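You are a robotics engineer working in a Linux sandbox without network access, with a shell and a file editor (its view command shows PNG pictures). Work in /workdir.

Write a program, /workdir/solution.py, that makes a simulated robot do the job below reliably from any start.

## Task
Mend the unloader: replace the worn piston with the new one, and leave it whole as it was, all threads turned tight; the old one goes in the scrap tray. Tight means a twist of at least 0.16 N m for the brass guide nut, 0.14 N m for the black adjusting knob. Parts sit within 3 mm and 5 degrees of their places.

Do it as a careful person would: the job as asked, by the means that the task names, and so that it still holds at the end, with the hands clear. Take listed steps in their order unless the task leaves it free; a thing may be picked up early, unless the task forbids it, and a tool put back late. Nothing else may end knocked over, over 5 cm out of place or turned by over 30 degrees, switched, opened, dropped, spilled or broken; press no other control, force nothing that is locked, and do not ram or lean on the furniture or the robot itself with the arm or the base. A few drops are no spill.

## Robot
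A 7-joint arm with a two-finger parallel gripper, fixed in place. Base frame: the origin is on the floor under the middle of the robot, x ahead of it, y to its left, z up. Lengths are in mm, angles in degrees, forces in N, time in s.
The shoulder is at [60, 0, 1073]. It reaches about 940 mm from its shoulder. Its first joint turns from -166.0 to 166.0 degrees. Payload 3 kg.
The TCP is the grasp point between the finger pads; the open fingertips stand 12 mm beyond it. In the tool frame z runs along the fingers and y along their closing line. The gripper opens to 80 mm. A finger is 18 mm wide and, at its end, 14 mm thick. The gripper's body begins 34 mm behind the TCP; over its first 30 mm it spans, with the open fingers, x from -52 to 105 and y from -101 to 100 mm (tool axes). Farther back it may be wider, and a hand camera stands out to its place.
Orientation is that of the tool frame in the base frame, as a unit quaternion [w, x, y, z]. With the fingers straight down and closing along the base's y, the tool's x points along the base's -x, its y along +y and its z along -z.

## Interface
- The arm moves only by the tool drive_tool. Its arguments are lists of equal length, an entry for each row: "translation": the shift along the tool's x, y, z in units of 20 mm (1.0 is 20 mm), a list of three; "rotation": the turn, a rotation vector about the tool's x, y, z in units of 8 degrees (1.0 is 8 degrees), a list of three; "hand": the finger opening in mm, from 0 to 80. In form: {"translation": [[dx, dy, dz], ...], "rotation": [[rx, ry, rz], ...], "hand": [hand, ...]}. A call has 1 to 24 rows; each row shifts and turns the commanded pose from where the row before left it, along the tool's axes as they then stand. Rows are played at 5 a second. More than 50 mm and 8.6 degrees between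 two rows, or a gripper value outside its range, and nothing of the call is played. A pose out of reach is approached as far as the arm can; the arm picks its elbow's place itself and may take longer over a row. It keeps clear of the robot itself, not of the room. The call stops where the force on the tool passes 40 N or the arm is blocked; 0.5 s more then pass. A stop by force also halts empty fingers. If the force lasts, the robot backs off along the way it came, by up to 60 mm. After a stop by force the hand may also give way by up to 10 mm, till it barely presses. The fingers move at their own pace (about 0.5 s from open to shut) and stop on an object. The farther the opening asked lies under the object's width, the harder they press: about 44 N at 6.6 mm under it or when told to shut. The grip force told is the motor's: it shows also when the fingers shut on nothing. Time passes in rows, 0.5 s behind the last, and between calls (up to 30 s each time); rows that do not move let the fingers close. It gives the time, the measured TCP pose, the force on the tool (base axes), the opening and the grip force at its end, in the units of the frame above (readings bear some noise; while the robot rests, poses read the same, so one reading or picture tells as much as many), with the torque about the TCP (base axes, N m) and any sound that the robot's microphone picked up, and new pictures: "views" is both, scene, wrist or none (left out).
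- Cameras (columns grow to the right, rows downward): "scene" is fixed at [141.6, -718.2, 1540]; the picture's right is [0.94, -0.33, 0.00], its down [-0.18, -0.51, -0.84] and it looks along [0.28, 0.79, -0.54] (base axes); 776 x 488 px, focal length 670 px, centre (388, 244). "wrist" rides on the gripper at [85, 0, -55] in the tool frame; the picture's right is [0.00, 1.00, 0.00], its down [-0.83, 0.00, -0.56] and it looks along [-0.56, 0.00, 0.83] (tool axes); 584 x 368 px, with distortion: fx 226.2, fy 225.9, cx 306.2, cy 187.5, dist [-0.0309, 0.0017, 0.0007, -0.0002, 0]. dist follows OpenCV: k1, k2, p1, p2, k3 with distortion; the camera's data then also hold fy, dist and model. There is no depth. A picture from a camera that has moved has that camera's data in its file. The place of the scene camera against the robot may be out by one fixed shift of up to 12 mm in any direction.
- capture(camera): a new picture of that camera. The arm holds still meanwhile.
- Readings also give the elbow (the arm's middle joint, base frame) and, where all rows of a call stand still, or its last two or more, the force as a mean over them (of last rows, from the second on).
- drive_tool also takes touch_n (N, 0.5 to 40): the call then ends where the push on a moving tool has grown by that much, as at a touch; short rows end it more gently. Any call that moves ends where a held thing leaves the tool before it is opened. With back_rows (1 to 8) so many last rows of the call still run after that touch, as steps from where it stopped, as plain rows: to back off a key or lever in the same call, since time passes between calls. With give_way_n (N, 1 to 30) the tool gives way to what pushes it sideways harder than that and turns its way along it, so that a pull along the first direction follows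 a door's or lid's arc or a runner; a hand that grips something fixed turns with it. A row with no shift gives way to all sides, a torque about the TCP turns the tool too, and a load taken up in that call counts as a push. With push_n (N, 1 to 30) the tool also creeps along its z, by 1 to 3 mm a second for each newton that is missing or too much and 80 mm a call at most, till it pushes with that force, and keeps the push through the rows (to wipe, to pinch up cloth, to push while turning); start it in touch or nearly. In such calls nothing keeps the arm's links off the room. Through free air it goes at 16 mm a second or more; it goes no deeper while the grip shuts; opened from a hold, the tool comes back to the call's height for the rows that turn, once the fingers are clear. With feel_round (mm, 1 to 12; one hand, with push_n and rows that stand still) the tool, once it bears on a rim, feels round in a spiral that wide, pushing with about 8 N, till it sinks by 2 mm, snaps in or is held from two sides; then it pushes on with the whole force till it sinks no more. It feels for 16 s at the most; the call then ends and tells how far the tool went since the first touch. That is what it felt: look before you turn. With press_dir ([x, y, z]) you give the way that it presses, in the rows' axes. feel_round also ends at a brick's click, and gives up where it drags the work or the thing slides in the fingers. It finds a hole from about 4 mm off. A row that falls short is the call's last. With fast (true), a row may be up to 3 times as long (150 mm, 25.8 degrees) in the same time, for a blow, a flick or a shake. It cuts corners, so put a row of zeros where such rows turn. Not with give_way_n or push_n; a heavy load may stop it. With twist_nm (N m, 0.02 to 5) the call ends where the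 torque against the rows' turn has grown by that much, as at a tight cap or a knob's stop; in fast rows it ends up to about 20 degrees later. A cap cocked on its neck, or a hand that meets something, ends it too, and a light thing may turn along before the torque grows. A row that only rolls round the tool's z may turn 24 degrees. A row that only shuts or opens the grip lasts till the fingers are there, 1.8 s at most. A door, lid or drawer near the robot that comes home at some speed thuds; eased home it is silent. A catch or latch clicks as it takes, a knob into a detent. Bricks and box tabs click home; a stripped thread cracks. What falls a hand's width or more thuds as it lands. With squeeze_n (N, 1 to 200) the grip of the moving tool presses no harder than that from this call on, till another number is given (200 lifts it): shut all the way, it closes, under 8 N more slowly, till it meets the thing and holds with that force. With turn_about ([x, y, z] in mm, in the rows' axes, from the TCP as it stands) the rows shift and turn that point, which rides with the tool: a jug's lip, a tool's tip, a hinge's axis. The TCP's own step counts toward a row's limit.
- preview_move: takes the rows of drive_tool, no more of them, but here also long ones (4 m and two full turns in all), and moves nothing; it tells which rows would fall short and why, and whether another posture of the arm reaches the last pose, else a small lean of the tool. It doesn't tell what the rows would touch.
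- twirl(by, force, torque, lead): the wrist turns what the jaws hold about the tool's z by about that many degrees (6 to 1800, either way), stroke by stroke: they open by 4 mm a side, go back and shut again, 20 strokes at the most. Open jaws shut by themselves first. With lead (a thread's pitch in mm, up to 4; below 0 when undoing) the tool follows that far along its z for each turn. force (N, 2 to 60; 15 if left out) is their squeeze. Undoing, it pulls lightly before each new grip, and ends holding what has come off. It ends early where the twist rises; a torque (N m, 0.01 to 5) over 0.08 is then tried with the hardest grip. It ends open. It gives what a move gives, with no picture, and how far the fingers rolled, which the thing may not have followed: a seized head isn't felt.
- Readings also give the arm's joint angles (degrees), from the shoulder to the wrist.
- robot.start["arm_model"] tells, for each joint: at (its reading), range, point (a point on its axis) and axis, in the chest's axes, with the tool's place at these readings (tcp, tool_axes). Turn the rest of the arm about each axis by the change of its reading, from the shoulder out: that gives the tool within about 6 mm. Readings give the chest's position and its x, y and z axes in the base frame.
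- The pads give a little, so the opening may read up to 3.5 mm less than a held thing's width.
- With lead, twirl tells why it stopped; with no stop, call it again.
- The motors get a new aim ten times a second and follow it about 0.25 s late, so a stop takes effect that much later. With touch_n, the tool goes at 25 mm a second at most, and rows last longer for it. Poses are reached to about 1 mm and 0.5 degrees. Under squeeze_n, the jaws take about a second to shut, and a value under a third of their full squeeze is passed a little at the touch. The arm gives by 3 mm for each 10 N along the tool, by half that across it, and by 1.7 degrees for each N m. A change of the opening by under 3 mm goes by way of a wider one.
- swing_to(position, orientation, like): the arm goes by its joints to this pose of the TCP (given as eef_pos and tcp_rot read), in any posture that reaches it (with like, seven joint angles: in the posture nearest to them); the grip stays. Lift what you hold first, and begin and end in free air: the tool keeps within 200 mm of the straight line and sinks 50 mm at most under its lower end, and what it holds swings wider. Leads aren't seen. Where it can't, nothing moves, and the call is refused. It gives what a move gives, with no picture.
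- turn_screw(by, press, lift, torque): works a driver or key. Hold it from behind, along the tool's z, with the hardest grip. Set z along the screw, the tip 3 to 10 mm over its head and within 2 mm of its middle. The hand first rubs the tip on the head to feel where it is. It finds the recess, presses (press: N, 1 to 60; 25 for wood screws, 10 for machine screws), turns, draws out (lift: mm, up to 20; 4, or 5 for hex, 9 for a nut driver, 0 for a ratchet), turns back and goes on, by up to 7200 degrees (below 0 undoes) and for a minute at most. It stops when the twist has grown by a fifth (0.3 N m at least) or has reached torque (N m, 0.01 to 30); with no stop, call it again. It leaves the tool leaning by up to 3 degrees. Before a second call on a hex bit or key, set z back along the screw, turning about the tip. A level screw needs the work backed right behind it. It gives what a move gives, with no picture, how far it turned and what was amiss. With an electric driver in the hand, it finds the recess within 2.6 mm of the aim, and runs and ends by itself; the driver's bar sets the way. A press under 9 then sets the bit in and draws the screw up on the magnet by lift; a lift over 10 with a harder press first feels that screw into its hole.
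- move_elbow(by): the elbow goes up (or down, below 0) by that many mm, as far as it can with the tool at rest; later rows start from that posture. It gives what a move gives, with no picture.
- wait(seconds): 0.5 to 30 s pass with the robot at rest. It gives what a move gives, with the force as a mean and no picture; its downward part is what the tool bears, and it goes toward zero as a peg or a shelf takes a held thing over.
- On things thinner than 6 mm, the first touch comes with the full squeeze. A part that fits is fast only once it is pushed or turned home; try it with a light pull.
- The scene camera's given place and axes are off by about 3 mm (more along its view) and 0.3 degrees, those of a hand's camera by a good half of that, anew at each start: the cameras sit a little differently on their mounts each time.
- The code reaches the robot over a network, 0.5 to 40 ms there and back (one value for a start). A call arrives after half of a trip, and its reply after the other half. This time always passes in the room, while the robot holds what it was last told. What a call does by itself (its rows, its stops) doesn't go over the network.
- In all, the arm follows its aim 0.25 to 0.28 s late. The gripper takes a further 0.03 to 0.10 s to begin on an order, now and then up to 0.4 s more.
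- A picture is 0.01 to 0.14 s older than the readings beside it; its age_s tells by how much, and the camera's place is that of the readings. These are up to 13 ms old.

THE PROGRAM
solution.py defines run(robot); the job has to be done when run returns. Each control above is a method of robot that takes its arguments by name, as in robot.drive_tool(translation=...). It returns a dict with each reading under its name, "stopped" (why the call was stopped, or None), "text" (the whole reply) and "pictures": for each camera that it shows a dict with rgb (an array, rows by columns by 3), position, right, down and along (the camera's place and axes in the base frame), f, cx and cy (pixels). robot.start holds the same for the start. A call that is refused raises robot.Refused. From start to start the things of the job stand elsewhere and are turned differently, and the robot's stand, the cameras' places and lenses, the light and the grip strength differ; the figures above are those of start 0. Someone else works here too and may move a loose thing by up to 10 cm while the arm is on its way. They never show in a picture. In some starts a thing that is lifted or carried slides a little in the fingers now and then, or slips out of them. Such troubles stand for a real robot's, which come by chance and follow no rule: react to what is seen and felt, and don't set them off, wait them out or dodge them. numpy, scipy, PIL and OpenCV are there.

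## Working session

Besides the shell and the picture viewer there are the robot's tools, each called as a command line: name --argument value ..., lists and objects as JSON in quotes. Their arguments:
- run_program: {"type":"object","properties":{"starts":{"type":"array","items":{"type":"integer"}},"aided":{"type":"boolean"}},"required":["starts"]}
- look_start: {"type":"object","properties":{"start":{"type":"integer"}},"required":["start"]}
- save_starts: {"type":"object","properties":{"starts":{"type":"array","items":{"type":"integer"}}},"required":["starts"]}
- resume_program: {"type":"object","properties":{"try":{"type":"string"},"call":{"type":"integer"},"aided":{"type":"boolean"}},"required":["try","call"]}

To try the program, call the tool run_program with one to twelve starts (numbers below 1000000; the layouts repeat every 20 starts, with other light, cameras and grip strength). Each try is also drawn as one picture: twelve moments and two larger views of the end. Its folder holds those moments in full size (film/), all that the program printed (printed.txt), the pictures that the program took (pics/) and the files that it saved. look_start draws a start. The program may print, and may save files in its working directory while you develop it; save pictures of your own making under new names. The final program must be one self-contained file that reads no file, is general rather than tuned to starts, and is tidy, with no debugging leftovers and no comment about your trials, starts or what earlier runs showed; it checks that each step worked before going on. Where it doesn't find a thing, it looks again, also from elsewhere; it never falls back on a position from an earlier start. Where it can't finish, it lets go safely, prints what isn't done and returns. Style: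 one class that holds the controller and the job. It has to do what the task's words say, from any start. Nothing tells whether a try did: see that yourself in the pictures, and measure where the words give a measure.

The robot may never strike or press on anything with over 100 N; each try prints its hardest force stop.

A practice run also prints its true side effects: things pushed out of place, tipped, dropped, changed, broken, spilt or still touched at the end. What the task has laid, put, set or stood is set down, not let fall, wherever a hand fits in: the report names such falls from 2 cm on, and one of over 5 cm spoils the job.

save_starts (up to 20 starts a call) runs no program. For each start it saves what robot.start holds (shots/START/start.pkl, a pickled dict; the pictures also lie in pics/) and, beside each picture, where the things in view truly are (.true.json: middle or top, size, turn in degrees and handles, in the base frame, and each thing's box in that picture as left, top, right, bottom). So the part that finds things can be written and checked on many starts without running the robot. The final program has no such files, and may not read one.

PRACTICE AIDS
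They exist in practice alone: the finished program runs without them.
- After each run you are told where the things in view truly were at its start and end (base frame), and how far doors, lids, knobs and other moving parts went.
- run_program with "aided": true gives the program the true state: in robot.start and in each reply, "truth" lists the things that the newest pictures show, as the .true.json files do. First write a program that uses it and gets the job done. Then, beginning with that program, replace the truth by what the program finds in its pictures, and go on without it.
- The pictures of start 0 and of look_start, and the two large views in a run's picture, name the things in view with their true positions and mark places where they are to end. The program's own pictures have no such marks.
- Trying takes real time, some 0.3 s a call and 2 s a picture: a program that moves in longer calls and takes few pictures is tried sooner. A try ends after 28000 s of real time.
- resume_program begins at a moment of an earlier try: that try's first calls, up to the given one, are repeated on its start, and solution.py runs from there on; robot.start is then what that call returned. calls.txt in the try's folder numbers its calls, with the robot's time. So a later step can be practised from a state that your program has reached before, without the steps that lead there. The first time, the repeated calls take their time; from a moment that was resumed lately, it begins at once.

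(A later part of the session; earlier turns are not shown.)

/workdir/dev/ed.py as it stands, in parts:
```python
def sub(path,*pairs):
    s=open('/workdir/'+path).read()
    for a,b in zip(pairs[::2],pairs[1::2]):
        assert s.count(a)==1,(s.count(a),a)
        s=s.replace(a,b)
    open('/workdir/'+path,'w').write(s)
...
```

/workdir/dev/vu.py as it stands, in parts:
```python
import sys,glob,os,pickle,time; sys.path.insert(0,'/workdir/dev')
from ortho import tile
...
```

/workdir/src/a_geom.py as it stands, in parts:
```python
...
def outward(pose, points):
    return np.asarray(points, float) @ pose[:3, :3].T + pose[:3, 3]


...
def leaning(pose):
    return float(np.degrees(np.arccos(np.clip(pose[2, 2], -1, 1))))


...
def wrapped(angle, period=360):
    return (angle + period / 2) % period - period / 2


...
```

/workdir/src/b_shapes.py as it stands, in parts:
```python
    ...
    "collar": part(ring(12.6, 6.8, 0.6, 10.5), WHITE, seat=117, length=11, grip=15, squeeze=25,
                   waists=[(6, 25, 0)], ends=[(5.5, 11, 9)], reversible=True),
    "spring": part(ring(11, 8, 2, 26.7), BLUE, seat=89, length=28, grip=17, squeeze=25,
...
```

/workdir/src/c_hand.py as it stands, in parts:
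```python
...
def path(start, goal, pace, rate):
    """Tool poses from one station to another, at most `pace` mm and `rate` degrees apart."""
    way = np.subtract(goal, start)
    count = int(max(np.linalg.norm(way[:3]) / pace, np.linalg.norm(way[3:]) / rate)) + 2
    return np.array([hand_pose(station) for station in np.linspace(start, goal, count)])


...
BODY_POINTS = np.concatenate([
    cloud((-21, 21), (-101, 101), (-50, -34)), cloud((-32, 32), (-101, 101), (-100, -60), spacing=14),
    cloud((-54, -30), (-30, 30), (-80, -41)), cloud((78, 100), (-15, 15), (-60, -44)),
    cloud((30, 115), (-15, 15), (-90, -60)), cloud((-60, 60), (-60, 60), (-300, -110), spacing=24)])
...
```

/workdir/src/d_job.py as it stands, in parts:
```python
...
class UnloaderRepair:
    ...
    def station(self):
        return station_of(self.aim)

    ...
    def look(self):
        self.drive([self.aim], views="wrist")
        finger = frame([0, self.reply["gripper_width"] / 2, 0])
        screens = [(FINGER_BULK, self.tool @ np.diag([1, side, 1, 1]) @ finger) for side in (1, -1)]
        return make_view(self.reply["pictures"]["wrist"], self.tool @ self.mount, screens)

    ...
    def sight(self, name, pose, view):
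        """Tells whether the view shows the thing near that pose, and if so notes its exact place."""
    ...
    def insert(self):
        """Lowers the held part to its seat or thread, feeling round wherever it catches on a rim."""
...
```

```bash
cd /workdir && cat src/d_job.py; cat dev/build.sh dev/spy.py dev/drop.py dev/sum.sh dev/lg.sh dev/ed.py
```

```text
# ---------------------------------------------------------------- the job

OUTER_PARTS = ("knob", "collar", "spring", "nut")
SHOULDER, EASY_REACH = (60, 0, 1073), 770
BENCH_HEIGHTS = range(560, 961, 50)
OVERVIEW = (-90, -40, 280, 0, 0)
LOOKOUTS = ((-130, -40, 250, 0, 0), (-130, -260, 250, 0, 0), (50, -80, 230, 90, 0),
            (0, 20, 230, 170, 0), (-130, 150, 250, 0, 0))
BENCH_SPOTS = lattice((-120, -150, -100), range(-360, 121, 20), [0])
TRAY_SPOTS = lattice((0, -25, 25), (0, -20, 20), [4])
FEELING = np.concatenate([[[0, 0]], polygon(1, 6), polygon(2, 10), polygon(3, 12)])
THREAD_ANGLE, THREAD_DEPTH = 1080, 4.5
STIFF_NM, TIGHT_NM = 0.25, 0.4
SLIGHT_TILT = 20
ATTEMPTS = 16


class UnloaderRepair:
    """Drives the arm and mends the valve. A step that goes wrong raises RuntimeError and is tried again.

    Once the valve is found, all places are in its frame: the origin is on the bench under its
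    axis, and x points away from its label.
    """

    def __init__(self, robot):
        self.robot = robot
        self.reply = robot.start
        self.origin = np.eye(4)
        self.aim = self.tool
        self.mount = np.linalg.inv(self.tool) @ camera_of(robot.start["pictures"]["wrist"])
        self.opening = 80
        self.held = None
        self.held_width = 0
        self.grasp = np.eye(4)
        self.places = {}
        self.first_views = []
        self.spots = BENCH_SPOTS
        self.failed_stations = []
        self.engaged = {"knob": THREAD_ANGLE, "nut": THREAD_ANGLE}
        self.stroke_starts = {}
        self.fitted = set()

    # ------------------------------------------------------------ moving

    @property
    def tool(self):
        w, x, y, z = self.reply["tcp_rot"]
        pose = frame(self.reply["eef_pos"])
        pose[:3, :3] = Rotation.from_quat([x, y, z, w]).as_matrix()
        return np.linalg.inv(self.origin) @ pose

    @property
    def station(self):
        return station_of(self.aim)

    def rebase(self, pose):
        self.origin = self.origin @ pose
        self.aim = np.linalg.inv(pose) @ self.aim

    def drive(self, poses, **options):
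        """Plays tool poses as rows, and tells whether all were played. Notices when the held part is lost."""
        self.reply = self.robot.drive_tool(**rows_along(np.array([self.aim, *poses]), self.opening), **options)
        fell_short = "out of reach" in self.reply["text"]
        if fell_short or "now the measured one" in self.reply["text"]:
            self.aim = self.tool
        else:
            self.track_aim(poses[-1], height_known=not self.reply["stopped"] and "push_n" not in options)
        if self.held and (self.reply["finger_force"] < 3 or self.reply["gripper_width"] < self.held_width - 7):
            name, self.held = self.held, None
            self.reply = self.robot.wait(seconds=3)
            raise RuntimeError(f"the {name} slipped out of the fingers")
        return not (self.reply["stopped"] or fell_short)

    def track_aim(self, asked, height_known):
        """Keeps track of the commanded pose, which the readings only scatter round."""
        give = np.array(self.reply["force"]) @ self.origin[:3, :3] * [0.15, 0.15, 0.3]
        turn = Rotation.from_matrix(self.tool[:3, :3] @ asked[:3, :3].T).as_rotvec(degrees=True)
        error = np.r_[self.tool[:3, 3] - give - asked[:3, 3], turn]
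        scatter = abs(error) < [6, 6, 6 * height_known, 1.5, 1.5, 1.5]
        self.aim = nudged(asked, np.where(scatter, error.clip(-1.5, 1.5) * np.repeat([0.12, 0.05], 3), error))

    def move(self, goal, pace=40, rate=8, **options):
        """Goes straight to a station, and tells whether it got there."""
        poses = path(self.station, goal, pace, rate)
        return all(self.drive(batch, **options) for batch in np.array_split(poses, (len(poses) + 23) // 24))

    def load_points(self):
        """The hand and what it holds, in the tool's frame."""
        if not self.held:
            return hand_points(self.opening)
        shape = THINGS[self.held]
        return np.r_[hand_points(shape.width + 20), outward(self.grasp, shape.corners)]

    def route(self, goal):
        """The stations that lead to above a goal: up over everything on the bench, and upright across."""
        ends = np.array([self.station, goal], float)
        skyline = max([94] + [outward(pose, shape.corners)[:, 2].max() for shape, pose in self.others("leaflet")])
        tilts = np.linspace(min(*ends[:, 4], 0), max(*ends[:, 4], 0), 7)
        hang = max(-outward(hand_pose([0, 0, 0, 0, tilt]), self.load_points())[:, 2].min() for tilt in tilts)
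        ends[:, 2] = np.maximum(ends[:, 2], skyline + hang + (28 if self.held else 12))
        return [ends[0], *[end * [1, 1, 1, 1, 0] for end in ends if abs(end[4]) > SLIGHT_TILT], ends[1]]

    def reaches(self, goal):
        stations = [self.station, *self.route(goal), goal]
        poses = np.concatenate([path(*leg, 200, 40)[1:] for leg in zip(stations, stations[1:])])
        return "short" not in self.robot.preview_move(**rows_along(np.r_[[self.aim], poses], self.opening))["text"]

    def travel(self, goal):
        """Goes to above a station. Far from the valve, where the heights are not known, it feels its way."""
        top, *onward = self.route(goal)
        gently = dict(pace=5, touch_n=10)
        remote = max(np.hypot(*top[:2]), np.hypot(*goal[:2])) > 370
        rising = gently if self.held or remote else dict(pace=25)
        crossing = gently if remote else dict(pace=15 if self.held else 40)
        if top[2] > self.station[2] + 2 and not self.move(top, **rising):
            raise RuntimeError("the hand is caught on its way up")
        if not all(self.move(station, **crossing) for station in onward):
            raise RuntimeError("the hand's way is blocked")

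    def unwind(self):
        """Swings the arm back to its first posture, in free air, if tilted work has brought the elbow round."""
        first = self.robot.start["joint angles"]
        if abs(self.reply["joint angles"][2] - first[2]) > 60 and self.places:
            if self.move(self.route(OVERVIEW)[0], pace=5, touch_n=10):
                self.move([*self.station[:2], OVERVIEW[2], self.station[3], 0])
                self.move(OVERVIEW)
                self.reply = self.robot.swing_to(position=self.reply["eef_pos"], orientation=self.reply["tcp_rot"],
                                                 like=first)
                self.aim = self.tool

    def lower(self, goal, creep=8):
        """Comes down to a station, the last `creep` mm slowly, till it touches. Gives the height left."""
        if self.station[2] > goal[2] + creep:
            self.move(raised(goal, creep), pace=5, touch_n=4)
        self.move(goal, pace=1.5, touch_n=4)
        return self.tool[2, 3] - goal[2]

    def open_fingers(self, opening):
        self.held, self.opening = None, min(opening, 80)
        self.drive([self.aim])

    def close_fingers(self, name, width):
        self.opening = 0
        self.drive([self.aim] * 2, squeeze_n=THINGS[name].squeeze)
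        self.held_width = self.reply["gripper_width"]
        if abs(self.held_width - width) > 6:
            self.places.pop(name)
            raise RuntimeError(f"the fingers missed the {name}")

    # ------------------------------------------------------------ looking

    def look(self):
        self.drive([self.aim], views="wrist")
        finger = frame([0, self.reply["gripper_width"] / 2, 0])
        screens = [(FINGER_BULK, self.tool @ np.diag([1, side, 1, 1]) @ finger) for side in (1, -1)]
        return make_view(self.reply["pictures"]["wrist"], self.tool @ self.mount, screens)

    def look_from(self, station):
        """Looks with open fingers from above a station, or from as near to it as the arm reaches."""
        arm = station[:2] - inward(self.origin, SHOULDER)[:2]
        self.travel([*(station[:2] - unit(arm) * max(np.linalg.norm(arm) - EASY_REACH, 0)), *station[2:]])
        if not self.held and self.opening < 80:
            self.open_fingers(80)
        return self.look()

    def others(self, *names):
        """(shape, pose) of what is known to stand on the bench, but for the named things."""
        return [(THINGS[other], pose) for other, pose in self.places.items() if other not in (*names, self.held)]

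    def room_views(self):
        scene = self.robot.start["pictures"]["scene"]
        height = self.station[2]
        yield make_view(scene, camera_of(scene))
        for y in (400, 200, 0, -200, -400):
            yield self.look_from([350, y, height, 0, 0])

    def find_valve(self):
        for view in self.room_views():
            support, pose = spot_valve(view, BENCH_HEIGHTS)
            if support > 0.2:
                x, y, z = outward(pose, OVERVIEW[:3])
                view = self.look_from([x, y, max(z, self.station[2]), heading(pose[:, 0]), 0])
                support, pose = spot_valve(view, pose[2, 3] + np.array([-50, 0, 50]))
                if support > 0.35:
                    self.rebase(pose)
                    self.places = {name: THINGS[name].seat for name in (*OUTER_PARTS, "worn piston")}
                    self.places["valve"] = np.eye(4)
                    return True
        raise RuntimeError("the valve is not to be seen")

    def calibrate(self):
        """Fits the valve's place and the camera's seat on the hand together, to views from all round."""
        stations = [OVERVIEW] + [(0, 0, 178, yaw, 0) for yaw in (-22.5, 67.5, 157.5)]
        views = [self.look_from(station) for station in stations]

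        def arrange(values):
            valve = frame(values[:3], values[3])
            knob = valve @ KNOB.seat @ frame(yaw=values[4])
            items = []
            for view in views:
                seated = Record(**{**vars(view), "camera": view.camera @ nudged(np.eye(4), values[5:]), "screens": []})
                items += [(seated, VALVE, valve, [(KNOB, knob), *view.screens]), (seated, KNOB, knob, view.screens)]
                items += [(seated, FINGER, pose, []) for _, pose in view.screens]
            return items

        values, match = align(arrange, [10, 10, 10, 5, 10, 3, 3, 5, 0.3, 0.3, 0.3], (6, 5, 4, 3, 2, 2, 1.5, 1, 1))
        self.rebase(frame(values[:3], values[3]))
        self.mount = self.mount @ nudged(np.eye(4), values[5:])
        return match > 0.6

    def survey(self):
        """Notes how the bench looks before any part is on it, and finds what stands there."""
        self.first_views = [self.look_from(station) for station in LOOKOUTS]
        slopes = [frame([130, 0, 0], yaw, 35) for yaw in range(-20, 21, 2)]
        shifts = lattice(range(-70, 71, 3), range(-200, 201, 5), [0])
        support, pose = ranked(self.first_views[:1], THINGS["leaflet"], slopes, shifts, 2)[0]
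        if support > 0.3:
            self.places["leaflet"] = pose
        self.places["tray"] = next(self.candidates("tray"))
        for pose in self.candidates("holder"):
            if self.sight("new piston", pose @ frame(4 * UP), self.look_from([*pose[:3, 3], 0, 0])):
                self.places["holder"] = pose
                return True

    def candidates(self, name):
        """The poses at which the tray or the holder seems to stand, from one lookout after another."""
        shape, turns = THINGS[name], [frame(yaw=yaw) for yaw in range(0, 180, 6)]
        for station in LOOKOUTS:
            view = self.look_from(station)
            yield from (pose for support, pose in search([view], shape, turns, self.others(name)) if support > 0.38)
        raise RuntimeError(f"the {name} is not to be seen")

    def sight(self, name, pose, view):
        """Tells whether the view shows the thing near that pose, and if so notes its exact place."""
        shape, screens, stacked = THINGS[name], self.others(name), on_valve(THINGS[name], pose)
        spins = [pose @ frame(yaw=spin) for spin in ((0, 15, 30, -15) if name in self.engaged else (0,))]
        if stacked:
            shifts, spread = lattice([0], [0], np.arange(-3, 9) + shape.seat[2, 3] - pose[2, 3]), [0.1, 0.1, 3]
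        else:
            shifts, spread = around(12, 1.5), [4, 4, 0]
        _, pose = ranked([view], shape, spins, shifts, 1, screens)[0]
        pose, _ = refine([view], shape, pose, [*spread, 0, 0, 10, 0], screens)
        support = scan(view, shape, pose, around(0, 1), 1, screens)[0]
        mirror_like = stacked and shape.tint is STEEL
        if support < (0.1 if mirror_like else 0.22):
            return False
        self.places[name] = pose
        return True

    def locate(self, name):
        """Finds a part: where it was last, on the valve, or else wherever it has gone."""
        shape = THINGS[name]
        for yaw, pose in itertools.product((0, 60), (self.places.setdefault(name, shape.seat), shape.seat)):
            if self.sight(name, pose, self.look_from([*outward(pose, shape.middle), yaw, 0])):
                return self.places[name]
        wide = [changes(self.look_from(station), earlier) for station, earlier in zip(LOOKOUTS, self.first_views)]
        self.note_strays(name, wide)
        support, pose = 0, None
        for point, credit in self.glimpses(name, wide):
            support, pose = best_first([(support, pose), *self.study(name, point, wide, credit)])[0]
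            if support > 0.2:
                break
        if support < 0.1:
            raise RuntimeError(f"the {name} is not to be seen")
        if shape.reversible and pose[2, 2] < 0:
            pose = flipped(shape, pose)
        if leaning(pose) < 6:
            pose = frame(outward(pose, shape.middle) - shape.middle, heading(pose[:, 0]))
        self.places[name] = pose
        return pose

    def note_strays(self, lost, wide):
        """Brings the places of the other parts on the bench up to date, as they may have been moved too."""
        for name in OUTER_PARTS:
            shape, pose, screens = THINGS[name], self.places.get(name), self.others(name, lost)
            if name == lost or pose is None or on_valve(shape, pose):
                continue
            if ranked(wide, shape, [pose], around(2, 2), 1, screens)[0][0] < 0.15:
                for support, pose in search(wide, shape, postures(shape), screens)[:1]:
                    if support > 0.15:
                        self.places[name] = pose

    def glimpses(self, name, wide):
        """(point, credit) for where a lost part may be: at the two likeliest changes of the bench,
        or on the valve or the holder, where it makes less of a change."""
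        shape, points = THINGS[name], []
        for support, pose in search(wide, shape, postures(shape), self.others(name)):
            point = outward(pose, shape.middle)[:2]
            if support > 0.04 and all(np.linalg.norm(point - other) > 30 for other, _ in points):
                points.append((point, 0))
        return points[:2] + [(self.places[fixture][:2, 3], 0.1) for fixture in ("valve", "holder")]

    def study(self, name, point, wide, credit):
< truncated lines 296-506 >
...t about the valve's axis, following its thread, and tells whether nothing stopped it."""
        start, rise = self.station, pull + angle * THREAD_DEPTH / THREAD_ANGLE
        free = self.move([*outward(frame(rise * UP, angle), start[:3]), start[3] + angle, 0], rate=rate, **options)
        self.engaged[name] += start[3] - self.station[3]
        return free

    def regrip(self, name, turn):
        """Takes hold of a threaded part anew, at that angle from where its strokes begin."""
        if not self.opening:
            self.open_fingers(THINGS[name].width + 15)
        goal = self.stroke_starts[name] + [0, 0, 0, turn, 0]
        self.move([*goal[:3], self.station[3], 0], pace=3)
        self.move([*self.station[:3], *goal[3:]], rate=22)
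        self.close_fingers(name, THINGS[name].width)

    def comes_free(self, name):
        """Pulls lightly on a threaded part, and holds it from then on if it follows."""
        shape, start = THINGS[name], self.station
        foot = frame([0, 0, shape.seat[2, 3] + THREAD_DEPTH], start[3] - shape.flat_yaw)
        grasp = np.linalg.inv(self.tool) @ foot
        if any(self.move(raised(start, 7), pace=1.5, touch_n=8) for _ in range(2)):
            self.held, self.grasp, self.engaged[name] = name, grasp, 0
        else:
            self.move(start)
        return self.held == name

    def unscrew(self, name):
        _, _, height, first, _ = self.stroke_starts[name]
        self.regrip(name, 0)
        for _ in range(60):
            if self.station[3] > first + 175:
                self.regrip(name, self.station[3] - first - 180)
            angle = min(self.engaged[name] - 20, first + 180 - self.station[3])
            if angle < 5:
                self.turn(name, 25, 2.5, pull=height + 2.2 - self.station[2], twist_nm=STIFF_NM)
            elif self.turn(name, angle, 21, twist_nm=TIGHT_NM + STIFF_NM):
                continue
            if self.comes_free(name):
                return
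        raise RuntimeError(f"the {name} does not come off")

    def screw_on(self, name):
        """Starts the thread under a light push, runs it down, and tightens it in small steps."""
        first = self.stroke_starts[name][3]
        self.held = None
        if abs(self.station[4]) > 0.5 or np.hypot(*self.station[:2]) > 1.5:
            self.regrip(name, 180)
        self.engaged[name] = 0
        small_steps = 0 if self.turn(name, -180, 16, push_n=5, twist_nm=STIFF_NM) else 5
        if self.comes_free(name):
            raise RuntimeError(f"the {name}'s thread has not caught")
        while self.reply["torque"][2] < TIGHT_NM:
            if self.engaged[name] > THREAD_ANGLE + 360:
                raise RuntimeError(f"the {name} does not come tight")
            if self.station[3] < first + (5 if self.engaged[name] < THREAD_ANGLE - 90 else -12):
                self.regrip(name, self.station[3] - first + 180)
            angle = min(THREAD_ANGLE - 25 - self.engaged[name], self.station[3] - first)
            if angle < 5 or small_steps > 0:
                self.turn(name, -3, 3)
                small_steps -= 1
            elif not self.turn(name, -angle, 21, twist_nm=STIFF_NM):
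                small_steps = 5
        if self.engaged[name] < THREAD_ANGLE - 120:
            raise RuntimeError(f"the {name} jams before it is home")

    # ------------------------------------------------------------ the steps

    def take_off(self, name):
        """Tells whether the part stands on the bench, or if worn is in the tray; if not, takes it there."""
        pose = self.locate(name)
        corners = outward(pose, THINGS[name].corners)
        if name == "worn piston":
            done = (abs(inward(self.places["tray"], corners)[:, :2]) < [68, 58]).all()
        else:
            done = leaning(pose) < 6 and corners[:, 2].min() < 2.5
        if not done:
            self.pick_up(name)
        return done

    def put_on(self, name):
        """Tells whether the part is seen to sit in the valve after being fitted; if not, fits it."""
        shape, pose = THINGS[name], self.locate(name)
        if name in self.fitted and on_valve(shape, pose) and pose[2, 3] < shape.seat[2, 3] + 3:
            return True
        self.pick_up(name)
        if self.held == name and leaning(self.grasp) > 174:
            self.insert()
            self.places[name] = shape.seat
            if shape.flats:
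                self.screw_on(name)
            self.open_fingers(shape.width + 20)
            self.fitted.add(name)
        return False

    def let_go(self):
        """Opens shut fingers, once whatever is between them rests on something."""
        if not self.opening:
            if self.reply["gripper_width"] > 5:
                self.lower([*self.station[:2], 0, *self.station[3:]], 300)
            self.open_fingers(self.reply["gripper_width"] + 15)

    def persist(self, step, *arguments):
        """Repeats a step till it finds its work done. What is left in the hand is set down first."""
        self.spots, self.failed_stations = BENCH_SPOTS, []
        for _ in range(ATTEMPTS):
            try:
                if self.held:
                    self.set_down()
                if not self.held:
                    self.let_go()
                    self.unwind()
                    if step(*arguments):
                        return True
            except (RuntimeError, self.robot.Refused) as setback:
                print(f"Setback: {setback}")
        return False

    def withdraw(self):
        self.travel(OVERVIEW if self.places else self.station)
        return True

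    def mend(self):
        steps = [("find the valve", self.find_valve), ("measure its place", self.calibrate),
                 ("find the tray and the new piston", self.survey)]
        steps += [(f"take off the {name}", self.take_off, name) for name in (*OUTER_PARTS, "worn piston")]
        steps += [(f"fit the {name}", self.put_on, name) for name in ("new piston", *reversed(OUTER_PARTS))]
        steps += [("see that the worn piston is in the tray", self.take_off, "worn piston")]
        while steps and self.persist(*steps[0][1:]):
            steps.pop(0)
        if not self.persist(self.withdraw) and self.held:
            self.held = None
            self.persist(self.withdraw)
        print("Not done: " + "; ".join(step[0] for step in steps) if steps else "The unloader is mended.")


def run(robot):
    UnloaderRepair(robot).mend()
#!/bin/sh
# usage: dev/build.sh [extra dev files...]
cd /workdir; cat src/0_head.py src/a_geom.py src/b_shapes.py src/c_hand.py src/d_job.py "$@" > solution.py; python -m py_compile solution.py; wc -l solution.py


# ======== dev instrumentation
import pickle as _pk, time as _tm, builtins as _bi, traceback as _tb
np.set_printoptions(suppress=True, precision=1, linewidth=200)
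_f = open('log.txt', 'w'); _S = Record(job=None, truth={}, n=0, depth=0, calls=0, said=[])
_NAMES = {'new piston':'new piston','worn piston':'worn piston','black adjusting knob':'knob','blue spring':'spring','white thrust collar':'collar','brass guide nut':'nut','scrap':'tray'}
def _log(*a):
    _bi.print('%4.0f' % _S.job.reply['time_s'] + ' ' * _S.depth, *a, file=_f); _f.flush()
def print(*a):
    _log('PRINT', *a); _bi.print(*a); _count(a[0])
def _count(text):
    _S.said.append(text)
    if _S.said.count(text) > (2 if 'seen' in text or 'room' in text else 7): raise SystemExit('DEV ABORT ' + text)
def _pose(n, p):
    m = outward(p, THINGS[n].middle); return f"{m} lean {leaning(p):.0f} hd {heading(p[:,2] if 6<leaning(p)<174 else p[:,0]):.0f}"
def _true(n):
    t = _S.truth.get(n)
    return f"TRUE {inward(_S.job.origin, t.get('centre', t.get('top')))} tilt {t.get('tilt')} yaw {t.get('yaw')}" if t else ''
def _fmt(v):
    if isinstance(v, Record): return 'view'
    if isinstance(v, np.ndarray) and v.shape == (4, 4): return f"P{v[:3,3]}"
    if isinstance(v, (list, tuple)): return '(' + ','.join(_fmt(x) for x in v) + ')'
    if isinstance(v, float): return '%.1f' % v
    return str(v)
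def _wrap(name, enter=False):
    fn = getattr(UnloaderRepair, name, None)
    if fn is None: return
    def w(self, *a, **k):
        if enter: _log('>', name, *map(_fmt, a), 'call', _S.calls)
        _S.depth += 1; t = _tm.process_time()
        try:
            r = fn(self, *a, **k)
            if name == 'study': r = best_first(r)
        finally: _S.depth -= 1
        x = ''
        if name == 'sight': x = 's=%.2f ' % _S.support + (_pose(a[0], self.places[a[0]]) if r else '') + ' ' + _true(a[0])
        if name == 'study':
            _log('study', a[0], a[1], '-> ()', ('s=%.2f ' % r[0][0] + _pose(a[0], r[0][1]) if r else 'none'), _true(a[0])); return r
        if name == 'has_slid': x = 'm=%.2f ' % _S.match + _pose(self.held, self.tool @ self.grasp) + ' fit ' + _pose(self.held, _S.fit) + ' ' + _true(self.held)
        if name in ('lower', 'turn', 'close_fingers', 'comes_free'): x = f"{station_of(self.tool)} F{self.reply['force']} Tz{self.reply['torque'][2]} w{self.reply['gripper_width']} g{self.reply['finger_force']}"
        if name == 'calibrate': x = f"{self.origin[:3,3]} {heading(self.origin[:,0]):.2f} {self.mount[:3,3]} " + _true('knob')
        if not enter or x: _log(name, *map(_fmt, a), '->', _fmt(r), x, '[%.0fs]' % (_tm.process_time() - t) if _tm.process_time() - t > 3 else '')
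        return r
    setattr(UnloaderRepair, name, w)
for _n in 'sight study find_fixture has_slid lower turn close_fingers comes_free calibrate plan_grasp plan_set_down spot_is_free'.split(): _wrap(_n)
for _n in 'take_off put_on pick_up set_down insert screw_on unscrew make_room'.split(): _wrap(_n, True)
_scan, _ranked, _refine, _search, _spot = scan, ranked, refine, search, spot_valve
def scan(*a, **k):
    r = _scan(*a, **k); _S.support = r.max(); return r
def ranked(*a, **k):
    r = _ranked(*a, **k); _S.support = r[0][0] if r else 0; return r
def refine(*a, **k):
    r = _refine(*a, **k); _S.fit, _S.match = r; return r
def search(view, shape, *a, **k):
    t = _tm.process_time(); r = _search(view, shape, *a, **k)
    _log('search', [(round(float(s), 2), outward(p, shape.middle).round().tolist(), round(leaning(p))) for s, p in r[:4]], '%.0fs' % (_tm.process_time() - t)); return r
def spot_valve(*a):
    r = _spot(*a); _log('spot_valve %.2f' % r[0], _fmt(r[1])); return r
_look = UnloaderRepair.look
def _look2(self):
    v = _look(self); _S.n += 1
    _pk.dump(dict(rgb=self.reply['pictures']['wrist']['rgb'], lens=v.lens, camera=v.camera, tool=self.tool, w=self.reply['gripper_width'], places=self.places, held=self.held, grasp=self.grasp, origin=self.origin, truth=_S.truth), open('v%03d.pkl' % _S.n, 'wb'))
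    _log('look', _S.n, station_of(self.tool), 'J', *np.round(self.reply['joint angles']).astype(int)); return v
UnloaderRepair.look = _look2
_ta = UnloaderRepair.track_aim
def _ta2(self, asked, height_known):
    if height_known and np.linalg.norm(self.reply['force']) < 2: _bi.print(*(self.tool - asked)[:3, 3], *Rotation.from_matrix(self.tool[:3, :3] @ asked[:3, :3].T).as_rotvec(degrees=True), file=open('aim.txt', 'a'))
    _ta(self, asked, height_known)
UnloaderRepair.track_aim = _ta2
class _Robot:
    def __init__(s, r): s.r = r; s.start = r.start; s.Refused = r.Refused; s.seen = set()
    def __getattr__(s, n):
        def f(**k):
            if n == 'drive_tool': k = _tamper(s.r, k)
            o = getattr(s.r, n)(**k); _S.calls += 1
            for t in o.get('truth') or []:
                if t['name'] in _NAMES: _S.truth[_NAMES[t['name']]] = t
            e = [l for l in o['text'].split('\n') if l.split(':')[0] not in ('time_s','eef_pos','tcp_rot','force','mean force','torque','gripper_width','finger_force','joint angles','elbow','chest position','chest axes','pictures','truth','stops so far',"joints allow a turn about the tool's z of")]
            e = ' | '.join(e)
            if e and ('heard' in e or 'left' in e or 'as was asked' not in e and 'amount asked' not in e) and (n != 'preview_move' or 'short' in e): _log('  *', n, e[:300], *([o['force'], o['torque'], 'call', _S.calls, {a: b for a, b in k.items() if a not in ('translation','rotation','hand')}, np.sum(k['translation'],0)*20, np.sum(k['rotation'],0)*8] if n == 'drive_tool' else []))
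            s.seen.add(e)
            return o
        return f
def _tamper(r, k): return k
def run(robot):
    _S.job = UnloaderRepair(_Robot(robot))
    try: _S.job.mend()
    except Exception: _log(_tb.format_exc()); raise


# ======== dev: deliberate drops while carrying, to exercise the recovery
_rng = np.random.default_rng(); _D = Record(budget={}, last=None)
_P = dict(knob=.4, collar=.3, spring=.4, nut=.4); _P['worn piston'] = .6; _P['new piston'] = .7
_orig = _Robot.__getattr__
def _get(s, n):
    f = _orig(s, n)
    if n != 'drive_tool': return f
    def g(**k):
        j = _S.job; key = (j.held, 'new piston' in j.fitted)
        if j.held:
            if key not in _D.budget: _D.budget[key] = _rng.uniform(30, 380) if _rng.random() < _P[j.held] else 1e9
            d = np.cumsum(np.linalg.norm(k['translation'], axis=1) * 20)
            if d[-1] > _D.budget[key]:
                r = int(np.argmax(d > _D.budget[key])); _D.budget[key] = 1e9
                k = dict(k); k.pop('touch_n', None)
                for a in ('translation', 'rotation', 'hand'): k[a] = k[a][:r + 1]
                k['hand'][-1] = j.reply['gripper_width'] + 7
                f(**k); o = f(translation=[[0, 0, 0]], rotation=[[0, 0, 0]], hand=[0.0])
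                o['text'] += '\nthe commanded pose is now the measured one'; o['stopped'] = 'dropped'
                _log('DROP', j.held, inward(j.origin, o['eef_pos']), 'call', _S.calls)
                return o
            _D.budget[key] -= d[-1]
        return f(**k)
    return g
_Robot.__getattr__ = _get
def print(*a):
    _log('PRINT', *a); _count(a[0])
    if not a[0].startswith('Setback'): _bi.print(a[0][:40])
#!/bin/bash
cd /workdir/runs; for d in $1*; do echo == $d; grep -h "DROP\|PRINT\|study\|Error" $d/log.txt | grep -v slipped | sed 's/^ *[0-9]* *//; s/  */ /g; s/\[[^]]*\] -> ([^)]*)//; s/PRINT Setback://; s/yaw [-0-9.]*//; s/\.[0-9]\( \|\]\)/\1/g' | uniq -c | sed 's/^ *1 //' | cut -c1-120 | head -${2:-16}; done
#!/bin/bash
# lg.sh run pattern before after [nth]
f=/workdir/runs/$1/log.txt; n=$(grep -n "$2" $f | sed -n ${5:-1}p | cut -d: -f1)
sed -n $((n-$3)),$((n+$4))p $f | sed 's/(the readings are from after the stop)//; s/; the commanded pose is now the measured one//; s/  */ /g; s/ view -> / /; s/ P\[[^]]*\]//; s/ yaw [-0-9.]*//; s/(1 is at the shoulder)//' | cut -c1-${W:-230}
def sub(path,*pairs):
    s=open('/workdir/'+path).read()
    for a,b in zip(pairs[::2],pairs[1::2]):
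        assert s.count(a)==1,(s.count(a),a)
        s=s.replace(a,b)
    open('/workdir/'+path,'w').write(s)
def between(path,a,b,new):
    s=open('/workdir/'+path).read(); i=s.index(a); j=s.index(b,i+1) if b else len(s)
    open('/workdir/'+path,'w').write(s[:i]+new+s[j:])
```

```bash
cd /workdir && sed -n 294,510p src/d_job.py
```

```text
    def study(self, name, point, wide, credit):
        """(support, pose) for how a part may stand, lie or lean near a point, as seen from three sides.

        A pose counts for less where the hand has already failed to get the part.
        """
        shape, screens, (x, y) = THINGS[name], self.others(name), point
        views = [self.look_from([min(x, 90), y, 0, yaw, 0]) for yaw in (130, 45, -40)]
        poses = frame([x, y, 0]) @ postures(shape, (30, 60, 90, 120))
        shifts = lattice(range(-20, 21, 4), range(-20, 21, 4), range(0, 140 if np.hypot(x, y) < 30 else 25, 6))
        fits = [refine(views, shape, pose, [5, 5, 5, 20, 20, 20, 20], screens)[0]
                for _, pose in ranked(views, shape, poses, shifts, 2, screens)[:12]]
        for support, pose in ranked(views, shape, fits, around(0, 1), 1, screens):
            middle = outward(pose, shape.middle)
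            change = credit + ranked(wide, shape, [pose], around(1, 1), 1, screens)[0][0]
            failures = sum(np.linalg.norm(station[:3] - middle) < 50 for station in self.failed_stations)
            if support > 0.12 and change > 0 and clear_of([middle], screens, -7):
                yield np.sqrt(support * change) * 0.9 ** min(failures, 4), pose

    def has_slid(self, view):
        """Tells whether the held part has moved in the fingers, and if so notes how it is held now."""
        shape, axes, expected = THINGS[self.held], self.tool[:3, :3], self.tool @ self.grasp
        leanings = [self.tool @ frame(lean=lean) @ self.grasp for lean in range(-12, 13, 2)]
        shifts = lattice(range(-3, 4), [0], range(-3, 15)) @ axes.T
        starts = [expected] + [pose for _, pose in ranked([view], shape, leanings, shifts, 1)[:3]]
        fits = [refine([view], shape, start, [2, 0.3, 3, 0, 4, 0, 0], axes=axes) for start in starts]
        pose, match = max(fits, key=lambda fit: fit[1] - 0.015 * np.linalg.norm((fit[0] - expected)[:3, 3]))
        if match < 0.4 or (abs((pose - expected)[:3, 3] @ axes) < [1.8, 1.8, 3]).all():
            return False
        self.grasp = np.linalg.inv(self.tool) @ pose
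        return True

    # ------------------------------------------------------------ picking up and setting down

    def has_room(self, station, bulk, things, margin):
        """Whether the hand, with that bulk, can work at a station where it has not failed before.

        A steep tilt has to keep the wrist over the open bench, and must not fold it toward the robot.
        """
        hand, arm = hand_pose(station), unit(station[:2] - inward(self.origin, SHOULDER)[:2])
        points = outward(hand, bulk)
        cramped = hand[:2, 2] @ arm > 0.15 or (points @ [1, 0, -0.7]).max() > 130 or points[:, 1].min() < -470
        if (cramped and abs(station[4]) > SLIGHT_TILT) or not -100 < station[3] - heading(arm) < 195:
            return False
        untried = all(np.linalg.norm(station - other) > 25 for other in self.failed_stations)
        return untried and abs(station[3] - MID_YAW) < 170 and clear_of(points, things, margin) and self.reaches(station)

    def grasps(self, name):
        """(merit, station, height, width, room) for the ways to take a part. It is best held straight."""
        shape, pose = THINGS[name], self.places[name]
        axis = pose[:3, 2]
        waists = [(shape.grip, shape.width, 0)] if leaning(pose) < 6 else shape.waists
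        if abs(axis[2]) < 0.98:
            first, step = heading(axis), 15
        else:
            first, step = (heading(pose[:, 0]) + shape.flat_yaw, shape.flats) if shape.flats else (0, 15)
        for turn, tilt, room in lattice(range(0, 360, step), (-30, -15, 0, 15, 30, 40, 50), (20, 8)):
            yaw = hand_yaw(first + turn)
            hand = hand_pose([0, 0, 0, yaw, tilt])
            slant, skew = np.degrees(np.arccos(np.clip([-hand[:3, 2] @ axis, hand[:3, 1] @ axis], -1, 1)))
            backward = shape.reversible and slant > 90
            slant = 180 - slant if backward else slant
            cost = min(slant, 55 + 0.4 * slant) + 0.2 * abs(tilt) + 2 * abs(wrapped(skew, 90)) + 0.05 * abs(yaw) - room
            if abs(wrapped(skew, 90)) < 32:
                holds = enumerate(waists) if 45 < skew < 135 else enumerate(shape.ends, len(waists))
                for rank, (height, width, short) in holds:
                    height = 2 * shape.middle[2] - height if backward else height
                    point = outward(pose, height * UP) - short * hand[:3, 2]
                    yield -cost - 20 * rank, np.array([*point, yaw, tilt]), height, width, room

    def plan_grasp(self, name):
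        floor = max(outward(self.places[name], THINGS[name].corners)[:, 2].min(), 0)
        itself = [(THINGS[name], self.places[name])]
        for _, station, height, width, room in best_first(self.grasps(name)):
            bulk = hand_points(width + room)
            station = raised(station, max(floor + 1.5 - outward(hand_pose(station), bulk)[:, 2].min(), 0))
            if clear_of(outward(hand_pose(station), bulk), itself, -2):
                if self.has_room(station, bulk, self.others(name), 1.5):
                    return station, height, width, room

    def make_room(self, name):
        """Picks up the knob, the one tall loose part, to set it down farther from a part that it hems in."""
        here = self.places[name][:3, 3]
        gap = np.linalg.norm(self.places["knob"][:3, 3] - here)
        if not 0 < gap < 150:
            self.places.pop(name)
            raise RuntimeError(f"the hand has no room at the {name}")
        self.avoid(here, gap + 50)
        self.locate("knob")
        self.pick_up("knob")

    def avoid(self, point, radius):
        self.spots = self.spots[np.linalg.norm(self.spots - point, axis=1) > radius]

    def pick_up(self, name):
        shape = THINGS[name]
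        if on_valve(shape, self.places[name]):
            return self.pick_off_valve(name)
        plan = self.plan_grasp(name)
        if not plan:
            return self.make_room(name)
        station, height, width, room = plan
        self.failed_stations.append(station.copy())
        self.travel(station)
        self.open_fingers(width + room)
        top = outward(self.places[name], shape.corners)[:, 2].max()
        for gap, creep in ((top + 26 - station[2], 2), (0, 8)):
            before = self.places[name]
            if self.lower(raised(station, gap), creep) > 3:
                self.places.pop(name)
                raise RuntimeError(f"something is in the way of the {name}")
            if not self.sight(name, before, self.look()) and leaning(before) < 6 and not station[4]:
                raise RuntimeError(f"the {name} is no longer where it was")
            station[:2] += (outward(self.places[name], height * UP) - outward(before, height * UP))[:2]
        if self.reply["force"][2] > 2 or np.linalg.norm(station - self.station) > 1.5:
            self.move([*station[:2], self.station[2] + 0.5, *station[3:]], pace=2, touch_n=4)
        grasp = squared(np.linalg.inv(self.tool) @ self.places[name], height)
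        self.close_fingers(name, width)
        self.held, self.grasp = name, flipped(shape, grasp) if shape.reversible and grasp[2, 2] > 0 else grasp
        self.failed_stations.pop()

    def pick_off_valve(self, name):
        shape, pose = THINGS[name], self.places[name]
        yaw = (heading(pose[:, 0]) + shape.flat_yaw + 45) % shape.flats - 45 if shape.flats else 0
        station = [0, 0, shape.seat[2, 3] + shape.grip, yaw, 0]
        self.travel(station)
        self.open_fingers(shape.width + 20)
        if self.lower(station, 10) > 6:
            raise RuntimeError(f"something is in the way of the {name}")
        self.fitted.discard(name)
        if shape.flats:
            self.stroke_starts[name] = np.array([0, 0, self.tool[2, 3] + 1, yaw, 0])
            self.unscrew(name)
        else:
            self.close_fingers(name, shape.width)
            self.held, self.grasp = name, np.linalg.inv(self.tool) @ shape.seat

    def placing(self, spot, yaw, tilt):
        """The station at which the held part rests on a spot."""
        hand = rested(THINGS[self.held], hand_pose([0, 0, 0, yaw, tilt]) @ self.grasp) @ np.linalg.inv(self.grasp)
        return np.array([*(hand[:3, 3] + spot), yaw, tilt])

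    def plan_set_down(self):
        """The spot and station that leave the held part nearest to upright, of those that have room.

        A part that has to lie is laid so that the tilted hand can take it from its top end afterward.
        """
        shape, scrap, load = THINGS[self.held], self.held == "worn piston", self.load_points()
        spots = outward(self.places["tray"], TRAY_SPOTS) if scrap else self.spots
        home = spots[0] if scrap else [BENCH_SPOTS[0, 0], 0, 0]
        options = []
        for yaw, tilt in lattice(range(-90, 226, 45), range(-50, 66, 5)):
            station = self.placing([0, 0, 0], yaw, tilt)
            pose, visits = hand_pose(station) @ self.grasp, [(station, load)]
            askew = abs(wrapped(leaning(pose), 90))
            cost = 60 * (leaning(settled(pose)) + askew) + abs(tilt) + 5 * abs(yaw)
            if leaning(pose) > 45 and not scrap:
                x, y, _ = outward(pose, shape.waists[0][0] * UP)
                visits.append(([x, y, 16, hand_yaw(heading(pose[:, 2])), 50], hand_points(shape.width + 20)))
            if askew < 22 and outward(hand_pose(station), load)[:, 2].min() > -3:
                options += [(50 * margin - cost - abs(spot - home) @ [4, 1, 0], np.r_[spot, 0, 0], visits, margin)
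                            for spot in spots for margin in ((4,) if scrap else (20, 7))]
        for _, spot, visits, margin in best_first(options):
            if all(self.has_room(station + spot, bulk, self.others(), margin) for station, bulk in visits[::-1]):
                return spot[:3], visits[0][0] + spot
        raise RuntimeError(f"there is no room to set the {self.held} down")

    def spot_is_free(self, spot, view):
        if self.held == "worn piston":
            if self.sight("tray", self.places["tray"], view):
                return True
            self.places["tray"] = next(self.candidates("tray"))
        elif not cluttered(view, [spot])[0]:
            return True
        self.avoid(spot, 35)
        return False

    def set_down(self):
        """Sets the held part down: the worn piston in the tray, any other on a bare spot of the bench."""
        name = self.held
        spot, station = self.plan_set_down()
        self.failed_stations.append(station)
        self.travel(station)
        self.failed_stations.pop()
        view, spot_in_sight = self.look(), leaning(self.grasp) > 180 - SLIGHT_TILT
        if self.has_slid(view) or (spot_in_sight and not self.spot_is_free(spot, view)):
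            return
        if not 2 < self.lower(raised(station, -10), 25) < 40:
            self.avoid(spot, 35)
            raise RuntimeError(f"the {name} does not come to rest where it should")
        self.places[name] = frame(spot) @ rested(THINGS[name], settled(self.tool @ self.grasp))
        self.open_fingers(self.reply["gripper_width"] + 4)
        self.open_fingers(THINGS[name].width + 20)

    def insert(self):
        """Lowers the held part to its seat or thread, feeling round wherever it catches on a rim."""
        shape = THINGS[self.held]
        yaw = self.stroke_starts[self.held][3] + 180 if shape.flats else 0
        self.travel([0, 0, 0, yaw, 0])
        self.has_slid(self.look())
        tilt = np.degrees(np.arctan2(self.grasp[0, 2], -self.grasp[2, 2]))
        depth, slack = (THREAD_DEPTH, 4) if shape.flats else (0, 9)
        for x, y in FEELING:
            goal = self.placing([x, y, shape.seat[2, 3] + depth - 4], yaw, tilt)
            self.move([*goal[:2], self.station[2] + 2, yaw, tilt], pace=3)
            if self.lower(goal, 120) < 4 + slack:
                return
        raise RuntimeError(f"the {self.held} does not go in")

    # ------------------------------------------------------------ threads

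    def turn(self, name, angle, rate, pull=0, **options):
        """Turns a part about the valve's axis, following its thread, and tells whether nothing stopped it."""
        start, rise = self.station, pull + angle * THREAD_DEPTH / THREAD_ANGLE
        free = self.move([*outward(frame(rise * UP, angle), start[:3]), start[3] + angle, 0], rate=rate, **options)
        self.engaged[name] += start[3] - self.station[3]
        return free
```

```bash
cd /workdir && cat dev/t24.py; ls runs | tail -12
```

```text
"""offline planner chains"""
from vu import *
import multiprocessing as mp, collections
W=[pickle.load(open(sorted(glob.glob(d+'/v*.pkl'))[15],'rb')) for d in sorted(glob.glob('/workdir/runs/02[567]_*'))]
W=[(c['origin'],c['places']) for c in W]
def chain(a):
    name,seed=a; rng=np.random.default_rng(seed); origin,pl=W[seed%len(W)]
    j=UnloaderRepair.__new__(UnloaderRepair); j.origin=origin; j.held=None; j.failed_stations=[]; j.spots=BENCH_SPOTS; j.opening=80
    j.reaches=lambda s: np.linalg.norm(outward(origin@hand_pose(s),[0,0,-200])-SHOULDER)<815
    j.places={k:pl[k] for k in ('valve','leaflet','tray','holder')}; j.places['new piston']=pl['holder']@frame(4*UP)
    for n in (*OUTER_PARTS,'worn piston'): j.places[n]=THINGS[n].seat
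    back=rng.random()<.4 and name in OUTER_PARTS
    for n in (*OUTER_PARTS,'worn piston'):
        if n==name: break
        j.held=n; j.grasp=np.linalg.inv(hand_pose([0,0,THINGS[n].grip,0,0])); spot,_=j.plan_set_down(); j.places[n]=frame(spot); j.held=None
    if back: j.places['new piston']=THINGS['new piston'].seat; j.places['worn piston']=pl['tray']@frame(4*UP)
    sh=THINGS[name]; c=(10,-140) if name=='new piston' else (-30,50) if name=='worn piston' else (-40,-80)
    while 1:
        lean=180 if name in ('nut','knob') and rng.random()<.4 else 0 if name=='collar' or rng.random()<.15 else 94.5 if 'piston' in name else 90
        p=frame([*rng.normal(c,80),0])@rested(sh,frame(yaw=rng.uniform(0,360),lean=lean,spin=sh.flats/2))
        q=outward(p,sh.edges[:,0])
        if clear_of(q,j.others(name),0.3) and -225<q[:,0].min() and q[:,0].max()<130: break
    j.places[name]=p; log=f"{seed} at {outward(p,sh.middle).round()} lean {lean} hd {heading(p[:,2]):.0f} valve {origin[:2,3].round()}"; t=time.process_time()
    for k in range(7):
        try:
            if not j.plan_grasp(name):
                here=j.places[name][:3,3]; gap=np.linalg.norm(j.places['knob'][:3,3]-here)
                if not 0<gap<150 or not j.plan_grasp('knob'): raise RuntimeError('no grasp')
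                j.avoid(here,gap+50); j.held='knob'; j.grasp=np.linalg.inv(hand_pose([0,0,66,0,0])); spot,_=j.plan_set_down(); j.places['knob']=frame(spot); j.held=None; log+=f'\n   knob to {spot}'; continue
            st,h,w,room=j.plan_grasp(name); log+=f"\n   grasp {st.round()} {h} {w} {room}"
            g=squared(np.linalg.inv(hand_pose(st))@j.places[name],h); j.held=name; j.grasp=flipped(sh,g) if sh.reversible and g[2,2]>0 else g
            if leaning(j.grasp)>174: return f'ok{k}',log,time.process_time()-t
            spot,st=j.plan_set_down(); log+=f" down {st.round()} lean {leaning(hand_pose(st)@j.grasp):.0f}"
            j.places[name]=frame(spot)@rested(sh,settled(hand_pose(st)@j.grasp)); j.held=None
            if name=='worn piston': return 'ok',log,time.process_time()-t
        except RuntimeError as e: return str(e)[:24]+str(k),log,time.process_time()-t
    return 'loop',log,time.process_time()-t
if __name__=='__main__':
    with mp.Pool(2) as P:
        for name in sys.argv[3:] or ('new piston','worn piston',*OUTER_PARTS):
            R=P.map(chain,[(name,s) for s in range(int(sys.argv[1]))],1)
            print(name,dict(collections.Counter(r[0] for r in R)),'cpu max %.0f mean %.0f'%(max(r[2] for r in R),np.mean([r[2] for r in R])),flush=True)
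            for r in [r for r in R if r[0][:2]!='ok'][:int(sys.argv[2])]: print('  ',r[0],'\n'.join(r[1].split('\n')[:3]))
031_start323
031_start324
031_start325
032_start324
033_start326
033_start327
033_start328
033_start329
033_start330
033_start331
033_start341
033_start345
```

```bash
cd /workdir/dev && cat > /tmp/e.py <<'EOF'
import sys; sys.path.insert(0,'/workdir/dev')
from ed import *
sub('src/b_shapes.py','waists=[(6, 25, 0)], ends=[(5.5, 11, 9)]','waists=[(5.5, 25, 6)], ends=[(5.5, 11, 9)]')
sub('src/d_job.py',
'''            name, self.held = self.held, None
''','''            name, self.held, self.failed_stations = self.held, None, []
''',
'''        """The stations that lead to above a goal: up over everything on the bench, and upright across."""
''','''        """The stations that lead to above a goal: up over everything on the bench, and upright across.

        The empty hand also allows for a part that has fallen onto the valve.
        """
''',
'''        ends[:, 2] = np.maximum(ends[:, 2], skyline + hang + (28 if self.held else 12))
''','''        ends[:, 2] = np.maximum(ends[:, 2], hang + (skyline + 28 if self.held else max(skyline + 12, 158)))
''',
'''            if not self.sight(name, before, self.look()) and leaning(before) < 6 and not station[4]:
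''','''            if not self.sight(name, before, self.look()) and gap and leaning(before) < 6 and not station[4]:
                self.places.pop(name)
''',
'''        if not 0 < gap < 150:
            self.places.pop(name)
''','''        if not 0 < gap < 150:
            self.places.pop(name)
            self.failed_stations = []
''',
'points[:, 1].min() < -470','points[:, 1].min() < OPEN_END',
'''TRAY_SPOTS =''','''OPEN_END = -470
TRAY_SPOTS =''',
'''            if abs(wrapped(skew, 90)) < 32:
''','''            cost += 0.3 * max(OPEN_END - pose[1, 3] - outward(hand, BODY_POINTS)[:, 1].min(), 0)
            if abs(wrapped(skew, 90)) < 32:
''')
sub('dev/t24.py',"0 if name=='collar' or rng.random()<.15","0 if rng.random()<(.4 if name=='collar' else .15)")
EOF
python /tmp/e.py && cat vu.py && cd .. && dev/build.sh dev/spy.py && cd dev && time python t24.py 40 4 collar nut
```

```text
import sys,glob,os,pickle,time; sys.path.insert(0,'/workdir/dev')
from ortho import tile
for f in ('a_geom','b_shapes','c_hand','d_job'): exec(compile(open(f'/workdir/src/{f}.py').read(),f'/workdir/src/{f}.py','exec'))
np.set_printoptions(suppress=True,precision=2,linewidth=180)
def U(f,n=None):
    if n is not None: f=f'/workdir/runs/{f}/v{n:03d}.pkl'
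    c=pickle.load(open(f,'rb')); l=c['lens']
    v=make_view(dict(rgb=c['rgb'],f=l[0],fy=l[1],cx=l[2],cy=l[3],dist=l[4:]),c['camera'],[(FINGER_BULK,c['tool']@np.diag([1,s,1,1])@frame([0,c['w']/2,0])) for s in (1,-1)])
    v.c=c; v.name=f.split('runs/')[1][:-4]; v.tool=c['tool']; return v
def oth(v,name): return [(THINGS[n],p) for n,p in v.c['places'].items() if n not in (name,v.c['held'])]
def true(v,n): t=v.c['truth'][n]; return inward(v.c['origin'],t['centre']),t.get('tilt'),t.get('yaw')
def draw(v,items,size=380,h=None):
    px=[outline(v,*it)[1:] for it in items]; n=np.concatenate([p[1] for p in px]); px=np.concatenate([p[0] for p in px])
    if not len(px): return np.zeros((size,size,3),np.uint8)
    c=(px.min(0)+px.max(0))/2; h=h or (px.max(0)-px.min(0)).max()/2+14; s=size/2/h
    M=np.array([[s,0,size/2-s*c[0]],[0,s,size/2-s*c[1]]])
    im=cv2.warpAffine(v.c['rgb'][:,:,::-1],M,(size,size),flags=cv2.INTER_CUBIC); im=(255*(im/255.)**.6).astype(np.uint8)
    sh,cl=nearest_edges(v,px,n,1)
    for p,g in zip(px@M[:,:2].T+M[:,2],cl*np.exp(-.5*sh**2)): cv2.circle(im,tuple(np.round(p*4).astype(int)),5,(0,int(255*g),int(255*(1-g))),-1,cv2.LINE_AA,2)
    cv2.putText(im,v.name,(4,14),0,.45,(0,255,255),1)
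    return im
def whole(v,s=1.25):
    im=cv2.resize((255*(v.c['rgb'][:,:,::-1]/255.)**.7).astype(np.uint8),None,fx=s,fy=s,interpolation=cv2.INTER_CUBIC); cv2.putText(im,v.name,(4,14),0,.45,(0,255,255),1); return im
def lookouts(run):
    """(view, earlier) pairs at the lookouts after the survey"""
    first={}; out=[]
    for f in sorted(glob.glob(f'/workdir/runs/{run}/v*.pkl')):
        c=pickle.load(open(f,'rb')); s=station_of(c['tool'])
        for i,l in enumerate(LOOKOUTS):
            if 'valve' in c['places'] and np.linalg.norm(s-l)<12:
                if i not in first: first[i]=f
                elif 'holder' in c['places']: out.append((f,first[i],i))
    return out
import re
def episodes(pat,word):
    """(run, name, look numbers) for each log line with the word"""
    for f in sorted(glob.glob(f'/workdir/runs/{pat}/log.txt')):
        name=None; L=[]; seen=set(); run=f.split('/')[3]
        for l in open(f):
            m=re.search(r'> (?:take_off|put_on) (.*) call',l); name=m[1] if m else name
            m=re.search(r' look (\d+)',l); L+= [int(m[1])] if m else []
            if name and f' {word} ' in l:
                c=pickle.load(open(f'/workdir/runs/{run}/v{L[-1]:03d}.pkl','rb'))
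                if name not in c['truth']: continue
                key=(name,tuple(np.round(c['tool'][:2,3]/25+.13)),tuple(np.round(np.array(c['truth'][name]['centre'])/5)))
                if key not in seen: seen.add(key); yield run,name,L[-4:]
1310 solution.py
collar {'ok3': 6, 'ok0': 11, 'ok2': 15, 'ok1': 7, 'no grasp0': 1} cpu max 2 mean 0
   no grasp0 31 at [102.  16.   6.] lean 0 hd 0 valve [690. 250.]
nut {'ok2': 20, 'ok3': 9, 'ok1': 5, 'ok0': 5, 'no grasp0': 1} cpu max 8 mean 2
   no grasp0 39 at [ 112. -129.   12.] lean 180 hd -120 valve [540. 200.]
real	0m54.842s
user	1m47.636s
sys	0m0.165s
```

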